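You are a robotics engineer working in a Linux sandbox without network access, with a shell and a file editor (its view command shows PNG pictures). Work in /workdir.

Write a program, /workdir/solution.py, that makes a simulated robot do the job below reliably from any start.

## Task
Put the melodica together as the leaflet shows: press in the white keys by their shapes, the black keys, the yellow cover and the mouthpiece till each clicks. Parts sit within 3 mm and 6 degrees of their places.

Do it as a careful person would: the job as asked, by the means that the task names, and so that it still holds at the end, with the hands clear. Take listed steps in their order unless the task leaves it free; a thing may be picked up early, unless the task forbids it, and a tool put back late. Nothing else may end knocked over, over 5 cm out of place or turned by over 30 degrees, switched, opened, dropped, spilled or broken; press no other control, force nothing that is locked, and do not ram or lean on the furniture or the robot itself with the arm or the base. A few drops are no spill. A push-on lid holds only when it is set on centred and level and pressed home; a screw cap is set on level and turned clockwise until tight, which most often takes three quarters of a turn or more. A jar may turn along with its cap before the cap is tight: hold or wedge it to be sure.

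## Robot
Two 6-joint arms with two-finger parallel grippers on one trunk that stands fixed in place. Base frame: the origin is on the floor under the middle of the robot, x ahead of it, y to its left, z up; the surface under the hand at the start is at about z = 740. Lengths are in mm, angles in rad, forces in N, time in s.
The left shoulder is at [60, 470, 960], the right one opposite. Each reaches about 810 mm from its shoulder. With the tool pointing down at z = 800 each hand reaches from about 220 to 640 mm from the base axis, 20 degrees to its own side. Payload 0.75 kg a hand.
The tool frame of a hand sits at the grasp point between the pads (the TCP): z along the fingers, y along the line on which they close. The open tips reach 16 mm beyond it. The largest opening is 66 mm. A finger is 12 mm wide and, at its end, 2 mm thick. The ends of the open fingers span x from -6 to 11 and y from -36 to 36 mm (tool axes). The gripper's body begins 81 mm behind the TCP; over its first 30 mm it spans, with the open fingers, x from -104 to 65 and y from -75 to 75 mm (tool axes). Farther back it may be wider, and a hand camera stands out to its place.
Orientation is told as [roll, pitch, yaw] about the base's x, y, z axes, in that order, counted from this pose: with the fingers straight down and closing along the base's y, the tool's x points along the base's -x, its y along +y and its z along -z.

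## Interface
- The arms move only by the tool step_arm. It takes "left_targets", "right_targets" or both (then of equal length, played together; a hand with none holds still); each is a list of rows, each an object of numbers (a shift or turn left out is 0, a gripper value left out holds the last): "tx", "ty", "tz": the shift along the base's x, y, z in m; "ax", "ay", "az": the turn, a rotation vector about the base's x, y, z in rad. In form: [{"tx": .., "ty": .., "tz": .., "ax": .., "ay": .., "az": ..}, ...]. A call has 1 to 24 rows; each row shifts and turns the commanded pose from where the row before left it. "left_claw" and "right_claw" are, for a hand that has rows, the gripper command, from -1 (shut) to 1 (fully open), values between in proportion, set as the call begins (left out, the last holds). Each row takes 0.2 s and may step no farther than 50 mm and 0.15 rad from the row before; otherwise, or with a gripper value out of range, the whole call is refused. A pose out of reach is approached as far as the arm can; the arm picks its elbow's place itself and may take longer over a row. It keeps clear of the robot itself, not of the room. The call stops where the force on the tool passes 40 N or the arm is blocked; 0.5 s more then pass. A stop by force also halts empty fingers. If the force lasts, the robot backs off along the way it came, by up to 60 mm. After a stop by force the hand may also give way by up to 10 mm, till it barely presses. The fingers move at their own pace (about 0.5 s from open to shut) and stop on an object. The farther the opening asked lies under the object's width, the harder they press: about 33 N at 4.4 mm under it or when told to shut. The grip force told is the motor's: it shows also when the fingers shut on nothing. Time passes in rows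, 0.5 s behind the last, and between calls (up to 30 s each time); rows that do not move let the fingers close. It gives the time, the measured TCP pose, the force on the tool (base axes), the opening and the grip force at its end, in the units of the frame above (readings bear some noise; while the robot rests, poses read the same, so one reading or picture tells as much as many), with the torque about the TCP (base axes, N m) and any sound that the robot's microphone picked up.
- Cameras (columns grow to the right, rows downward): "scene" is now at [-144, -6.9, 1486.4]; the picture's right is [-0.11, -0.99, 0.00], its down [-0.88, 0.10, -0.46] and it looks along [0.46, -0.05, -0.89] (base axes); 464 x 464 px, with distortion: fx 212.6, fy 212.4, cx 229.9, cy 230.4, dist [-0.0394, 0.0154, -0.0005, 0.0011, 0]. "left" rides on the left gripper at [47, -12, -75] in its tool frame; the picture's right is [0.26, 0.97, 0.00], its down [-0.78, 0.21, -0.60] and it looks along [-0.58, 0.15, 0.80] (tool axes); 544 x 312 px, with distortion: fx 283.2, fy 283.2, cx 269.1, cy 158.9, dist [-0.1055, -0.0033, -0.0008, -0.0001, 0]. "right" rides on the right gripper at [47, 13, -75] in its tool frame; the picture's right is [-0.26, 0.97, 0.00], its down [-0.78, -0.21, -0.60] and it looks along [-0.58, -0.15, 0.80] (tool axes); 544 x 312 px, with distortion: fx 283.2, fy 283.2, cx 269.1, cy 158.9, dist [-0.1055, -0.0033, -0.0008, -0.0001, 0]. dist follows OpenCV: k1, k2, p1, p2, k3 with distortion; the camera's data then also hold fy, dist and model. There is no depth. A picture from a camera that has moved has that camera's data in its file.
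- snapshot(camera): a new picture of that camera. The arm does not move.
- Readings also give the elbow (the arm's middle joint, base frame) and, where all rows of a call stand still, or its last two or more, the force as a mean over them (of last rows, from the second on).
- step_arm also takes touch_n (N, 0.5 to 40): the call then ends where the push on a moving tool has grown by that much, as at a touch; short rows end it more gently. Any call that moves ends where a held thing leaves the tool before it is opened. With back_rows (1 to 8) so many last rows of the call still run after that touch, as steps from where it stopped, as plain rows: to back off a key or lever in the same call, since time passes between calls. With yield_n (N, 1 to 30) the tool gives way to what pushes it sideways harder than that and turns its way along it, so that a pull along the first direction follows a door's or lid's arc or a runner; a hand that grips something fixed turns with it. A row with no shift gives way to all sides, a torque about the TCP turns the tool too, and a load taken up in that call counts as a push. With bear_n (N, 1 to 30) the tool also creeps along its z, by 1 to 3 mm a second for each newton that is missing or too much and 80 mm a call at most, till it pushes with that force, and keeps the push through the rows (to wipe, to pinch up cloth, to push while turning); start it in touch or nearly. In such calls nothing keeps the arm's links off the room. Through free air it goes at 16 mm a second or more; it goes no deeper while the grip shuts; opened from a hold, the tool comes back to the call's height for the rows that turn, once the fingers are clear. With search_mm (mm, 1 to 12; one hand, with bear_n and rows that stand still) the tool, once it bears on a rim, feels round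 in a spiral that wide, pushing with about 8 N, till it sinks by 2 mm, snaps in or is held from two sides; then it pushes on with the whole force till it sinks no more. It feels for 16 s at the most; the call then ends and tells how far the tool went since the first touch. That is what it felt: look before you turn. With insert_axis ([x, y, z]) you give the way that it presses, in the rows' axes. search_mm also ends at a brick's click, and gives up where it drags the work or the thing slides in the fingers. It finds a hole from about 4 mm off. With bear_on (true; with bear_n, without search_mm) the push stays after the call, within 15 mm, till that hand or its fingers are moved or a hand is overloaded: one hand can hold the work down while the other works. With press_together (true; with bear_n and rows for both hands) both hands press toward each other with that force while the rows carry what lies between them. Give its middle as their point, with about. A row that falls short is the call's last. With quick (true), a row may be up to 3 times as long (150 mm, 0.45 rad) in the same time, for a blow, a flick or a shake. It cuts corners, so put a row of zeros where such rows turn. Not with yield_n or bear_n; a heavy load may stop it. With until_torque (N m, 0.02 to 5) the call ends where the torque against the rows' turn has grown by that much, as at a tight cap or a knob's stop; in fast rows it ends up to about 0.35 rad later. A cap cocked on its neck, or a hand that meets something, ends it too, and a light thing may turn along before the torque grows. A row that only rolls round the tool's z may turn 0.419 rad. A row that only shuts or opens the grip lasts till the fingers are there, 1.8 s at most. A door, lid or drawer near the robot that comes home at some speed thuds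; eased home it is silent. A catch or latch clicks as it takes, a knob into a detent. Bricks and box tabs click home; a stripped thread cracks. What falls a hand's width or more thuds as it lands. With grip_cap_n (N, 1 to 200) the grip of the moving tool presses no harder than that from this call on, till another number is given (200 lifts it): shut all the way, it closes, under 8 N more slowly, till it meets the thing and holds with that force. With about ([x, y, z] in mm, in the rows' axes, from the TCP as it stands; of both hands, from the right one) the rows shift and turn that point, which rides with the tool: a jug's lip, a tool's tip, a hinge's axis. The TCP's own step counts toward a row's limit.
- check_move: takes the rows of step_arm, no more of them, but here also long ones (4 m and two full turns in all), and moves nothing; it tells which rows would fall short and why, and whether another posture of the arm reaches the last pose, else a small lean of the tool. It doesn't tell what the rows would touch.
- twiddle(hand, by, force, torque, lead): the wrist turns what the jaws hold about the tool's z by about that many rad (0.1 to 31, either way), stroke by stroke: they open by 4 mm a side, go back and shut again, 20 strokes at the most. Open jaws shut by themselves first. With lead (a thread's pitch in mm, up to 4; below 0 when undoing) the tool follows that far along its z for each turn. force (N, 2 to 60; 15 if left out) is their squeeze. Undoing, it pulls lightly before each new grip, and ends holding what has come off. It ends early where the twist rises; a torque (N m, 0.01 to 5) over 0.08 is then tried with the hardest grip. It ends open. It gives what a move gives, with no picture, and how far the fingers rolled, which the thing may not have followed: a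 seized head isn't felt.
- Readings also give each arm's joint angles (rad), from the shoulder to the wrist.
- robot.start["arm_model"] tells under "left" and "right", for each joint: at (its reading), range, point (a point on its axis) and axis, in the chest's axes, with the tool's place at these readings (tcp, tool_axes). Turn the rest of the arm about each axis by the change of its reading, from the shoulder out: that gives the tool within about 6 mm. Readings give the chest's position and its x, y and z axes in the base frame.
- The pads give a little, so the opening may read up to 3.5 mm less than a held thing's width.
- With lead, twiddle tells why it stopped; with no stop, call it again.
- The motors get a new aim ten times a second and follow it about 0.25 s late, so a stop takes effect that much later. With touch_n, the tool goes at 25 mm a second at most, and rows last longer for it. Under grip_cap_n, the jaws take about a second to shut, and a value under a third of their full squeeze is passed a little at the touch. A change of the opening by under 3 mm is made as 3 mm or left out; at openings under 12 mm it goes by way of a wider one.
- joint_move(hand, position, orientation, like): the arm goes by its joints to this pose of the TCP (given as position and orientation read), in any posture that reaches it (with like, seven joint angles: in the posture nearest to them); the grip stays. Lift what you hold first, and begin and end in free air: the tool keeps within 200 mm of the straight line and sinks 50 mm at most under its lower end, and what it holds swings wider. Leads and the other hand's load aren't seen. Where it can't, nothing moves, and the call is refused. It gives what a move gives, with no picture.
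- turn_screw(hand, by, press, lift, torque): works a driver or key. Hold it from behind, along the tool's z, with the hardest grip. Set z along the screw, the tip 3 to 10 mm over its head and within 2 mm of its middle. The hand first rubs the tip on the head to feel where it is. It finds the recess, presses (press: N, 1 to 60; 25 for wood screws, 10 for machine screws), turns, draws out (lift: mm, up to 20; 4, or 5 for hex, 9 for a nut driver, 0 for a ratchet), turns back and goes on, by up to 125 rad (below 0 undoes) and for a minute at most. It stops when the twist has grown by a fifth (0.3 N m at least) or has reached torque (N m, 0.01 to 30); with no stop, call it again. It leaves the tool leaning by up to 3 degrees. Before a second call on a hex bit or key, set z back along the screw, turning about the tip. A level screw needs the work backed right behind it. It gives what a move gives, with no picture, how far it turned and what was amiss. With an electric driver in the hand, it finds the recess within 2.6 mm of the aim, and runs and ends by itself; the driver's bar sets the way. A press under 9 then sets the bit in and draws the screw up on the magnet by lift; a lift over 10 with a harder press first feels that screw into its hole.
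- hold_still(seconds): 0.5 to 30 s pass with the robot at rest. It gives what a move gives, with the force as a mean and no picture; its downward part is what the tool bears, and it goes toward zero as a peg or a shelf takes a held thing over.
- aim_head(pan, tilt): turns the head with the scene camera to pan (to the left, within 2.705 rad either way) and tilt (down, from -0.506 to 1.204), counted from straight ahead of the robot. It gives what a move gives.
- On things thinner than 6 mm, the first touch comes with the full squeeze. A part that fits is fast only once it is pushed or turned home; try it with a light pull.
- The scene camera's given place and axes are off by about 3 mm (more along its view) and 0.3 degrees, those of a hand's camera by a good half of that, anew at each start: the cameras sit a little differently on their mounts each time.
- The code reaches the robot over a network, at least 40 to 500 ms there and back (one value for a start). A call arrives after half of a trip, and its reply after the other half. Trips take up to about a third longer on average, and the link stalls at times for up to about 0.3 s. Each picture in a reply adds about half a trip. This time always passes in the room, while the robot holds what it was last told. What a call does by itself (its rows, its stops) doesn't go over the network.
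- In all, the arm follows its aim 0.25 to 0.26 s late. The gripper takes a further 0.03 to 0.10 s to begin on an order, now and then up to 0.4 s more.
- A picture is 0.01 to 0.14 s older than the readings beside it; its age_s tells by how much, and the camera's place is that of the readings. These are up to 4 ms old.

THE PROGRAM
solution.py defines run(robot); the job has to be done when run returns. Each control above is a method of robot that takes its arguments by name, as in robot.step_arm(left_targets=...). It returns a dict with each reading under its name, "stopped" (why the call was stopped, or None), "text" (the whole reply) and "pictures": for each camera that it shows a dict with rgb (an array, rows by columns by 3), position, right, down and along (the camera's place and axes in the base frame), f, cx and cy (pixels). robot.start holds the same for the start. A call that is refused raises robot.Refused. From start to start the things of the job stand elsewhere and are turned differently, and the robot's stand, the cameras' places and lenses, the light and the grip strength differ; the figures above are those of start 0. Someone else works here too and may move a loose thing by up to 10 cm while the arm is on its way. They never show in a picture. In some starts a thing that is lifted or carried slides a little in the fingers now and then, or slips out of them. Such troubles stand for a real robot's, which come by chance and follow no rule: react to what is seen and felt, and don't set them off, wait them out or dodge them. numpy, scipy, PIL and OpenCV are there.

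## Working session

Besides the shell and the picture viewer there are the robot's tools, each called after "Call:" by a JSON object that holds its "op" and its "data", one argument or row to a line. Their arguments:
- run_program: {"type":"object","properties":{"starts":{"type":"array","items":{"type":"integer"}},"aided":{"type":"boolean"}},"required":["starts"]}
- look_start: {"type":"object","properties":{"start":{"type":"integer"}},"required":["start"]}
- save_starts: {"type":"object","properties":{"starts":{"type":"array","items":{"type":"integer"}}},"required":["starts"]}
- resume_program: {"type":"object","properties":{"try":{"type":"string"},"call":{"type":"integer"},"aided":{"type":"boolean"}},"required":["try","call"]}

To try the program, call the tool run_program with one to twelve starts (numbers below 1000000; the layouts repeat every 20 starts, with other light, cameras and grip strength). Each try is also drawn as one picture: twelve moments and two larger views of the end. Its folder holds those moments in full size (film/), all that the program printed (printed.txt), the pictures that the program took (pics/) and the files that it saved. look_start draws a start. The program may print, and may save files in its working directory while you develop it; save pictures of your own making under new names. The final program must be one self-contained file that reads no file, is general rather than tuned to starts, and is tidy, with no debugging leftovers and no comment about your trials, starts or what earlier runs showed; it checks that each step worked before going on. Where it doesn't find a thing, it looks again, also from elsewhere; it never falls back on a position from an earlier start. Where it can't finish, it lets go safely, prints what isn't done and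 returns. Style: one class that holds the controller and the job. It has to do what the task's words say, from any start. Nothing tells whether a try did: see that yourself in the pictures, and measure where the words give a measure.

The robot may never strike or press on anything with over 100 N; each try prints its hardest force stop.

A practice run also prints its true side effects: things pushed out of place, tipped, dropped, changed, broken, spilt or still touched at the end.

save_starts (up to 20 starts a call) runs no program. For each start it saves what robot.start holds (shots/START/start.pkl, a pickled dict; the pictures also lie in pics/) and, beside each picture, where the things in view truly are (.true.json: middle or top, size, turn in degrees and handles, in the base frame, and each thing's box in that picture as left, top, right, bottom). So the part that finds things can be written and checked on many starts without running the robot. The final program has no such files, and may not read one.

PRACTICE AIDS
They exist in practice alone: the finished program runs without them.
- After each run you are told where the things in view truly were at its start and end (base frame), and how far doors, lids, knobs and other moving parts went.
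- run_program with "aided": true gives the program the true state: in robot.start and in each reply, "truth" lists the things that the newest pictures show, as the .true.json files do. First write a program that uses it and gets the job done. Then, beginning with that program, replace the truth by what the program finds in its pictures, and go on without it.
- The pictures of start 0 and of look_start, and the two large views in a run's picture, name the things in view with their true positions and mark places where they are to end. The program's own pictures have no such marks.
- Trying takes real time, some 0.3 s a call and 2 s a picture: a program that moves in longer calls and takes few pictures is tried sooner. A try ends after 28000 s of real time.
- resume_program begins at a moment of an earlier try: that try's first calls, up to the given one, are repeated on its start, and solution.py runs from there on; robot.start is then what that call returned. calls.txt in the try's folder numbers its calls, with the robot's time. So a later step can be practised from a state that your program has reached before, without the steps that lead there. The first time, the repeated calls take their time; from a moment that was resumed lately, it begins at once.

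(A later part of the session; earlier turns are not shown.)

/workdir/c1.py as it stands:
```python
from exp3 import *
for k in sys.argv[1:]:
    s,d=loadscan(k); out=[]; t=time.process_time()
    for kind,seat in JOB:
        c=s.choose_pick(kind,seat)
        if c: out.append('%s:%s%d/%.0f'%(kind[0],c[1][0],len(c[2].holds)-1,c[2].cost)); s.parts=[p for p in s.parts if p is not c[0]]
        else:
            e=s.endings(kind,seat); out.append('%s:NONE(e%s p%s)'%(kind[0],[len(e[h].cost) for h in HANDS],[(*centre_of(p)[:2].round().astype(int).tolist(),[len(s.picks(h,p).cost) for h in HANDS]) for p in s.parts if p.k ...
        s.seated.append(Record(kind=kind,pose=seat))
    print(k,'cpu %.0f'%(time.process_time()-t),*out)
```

```bash
cd /workdir && (python c1.py 5 6 9 10 > v/a.txt 2>&1 & python c1.py 11 14 15 17 18 > v/b.txt 2>&1; wait; cat v/a.txt v/b.txt)
```

```text
5 cpu 15 L:r0/6 M:r0/2 R:r0/3 L:r0/7 M:r0/8 M:r1/13 R:r1/7 L:r1/12 M:r1/18 R:r1/12 b:l0/7 b:l0/8 b:l0/6 b:l1/12 b:l1/14 b:l2/17 b:l2/20 c:l0/3 m:l1/8
6 cpu 14 L:r0/5 M:r0/1 R:r0/2 L:r0/6 M:r0/2 M:r0/7 R:r0/9 L:r0/8 M:r1/7 R:r1/13 b:l1/10 b:l1/11 b:l1/11 b:l0/9 b:l1/12 b:l1/14 b:l2/15 c:r0/3 m:l1/8
9 cpu 15 L:r1/11 M:r1/8 R:r0/6 L:r0/8 M:r0/4 M:r0/3 R:r0/2 L:r0/6 M:r0/5 R:r0/5 b:l0/3 b:l1/13 b:l1/11 b:l1/10 b:l1/10 b:l1/14 b:l1/14 c:r0/4 m:l0/1
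10 cpu 12 L:r1/12 M:r1/8 R:r1/8 L:r0/10 M:r0/7 M:r0/3 R:r0/2 L:r0/6 M:r0/2 R:r0/5 b:l0/4 b:l0/8 b:l1/12 b:l1/11 b:l1/21 b:l1/22 b:l1/26 c:r0/4 m:l0/2
11 cpu 21 L:r0/4 M:r0/1 R:r0/1 L:r0/5 M:r0/1 M:r0/1 R:r0/2 L:r0/5 M:r0/8 R:r1/12 b:l1/9 b:l1/9 b:l1/9 b:l1/9 b:l1/9 b:l1/11 b:NONE(e[30, 30] p[(556, 285, [0, 0])]) c:r0/6 m:r0/7
14 cpu 14 L:r0/6 M:r0/1 R:r0/1 L:r0/6 M:r0/1 M:r0/2 R:r0/1 L:r0/10 M:r0/1 R:r0/4 b:l0/5 b:l0/6 b:l1/8 b:l1/9 b:l1/9 b:l1/10 b:l1/14 c:r0/4 m:l0/2
15 cpu 15 L:r1/11 M:r1/7 R:r1/11 L:r1/11 M:r1/8 M:r1/8 R:r0/5 L:r0/8 M:r0/3 R:r0/5 b:l0/2 b:l0/2 b:l0/3 b:l0/3 b:l0/3 b:l1/9 b:NONE(e[30, 30] p[(201, 274, [0, 0])]) c:l0/9 m:l0/2
17 cpu 16 L:r1/10 M:r1/8 R:r0/4 L:r0/10 M:r0/2 M:r0/2 R:r0/2 L:r0/7 M:r0/2 R:r0/4 b:l0/3 b:l1/11 b:l1/11 b:l1/11 b:l1/11 b:l1/12 b:l1/13 c:l0/4 m:l0/1
18 cpu 15 L:r0/5 M:r0/1 R:r0/1 L:r0/6 M:r0/2 M:r0/3 R:r0/2 L:r1/12 M:r1/7 R:r1/11 b:l1/8 b:l1/10 b:l0/6 b:l0/5 b:l1/11 b:l1/13 b:l2/17 c:r0/3 m:l1/7
```

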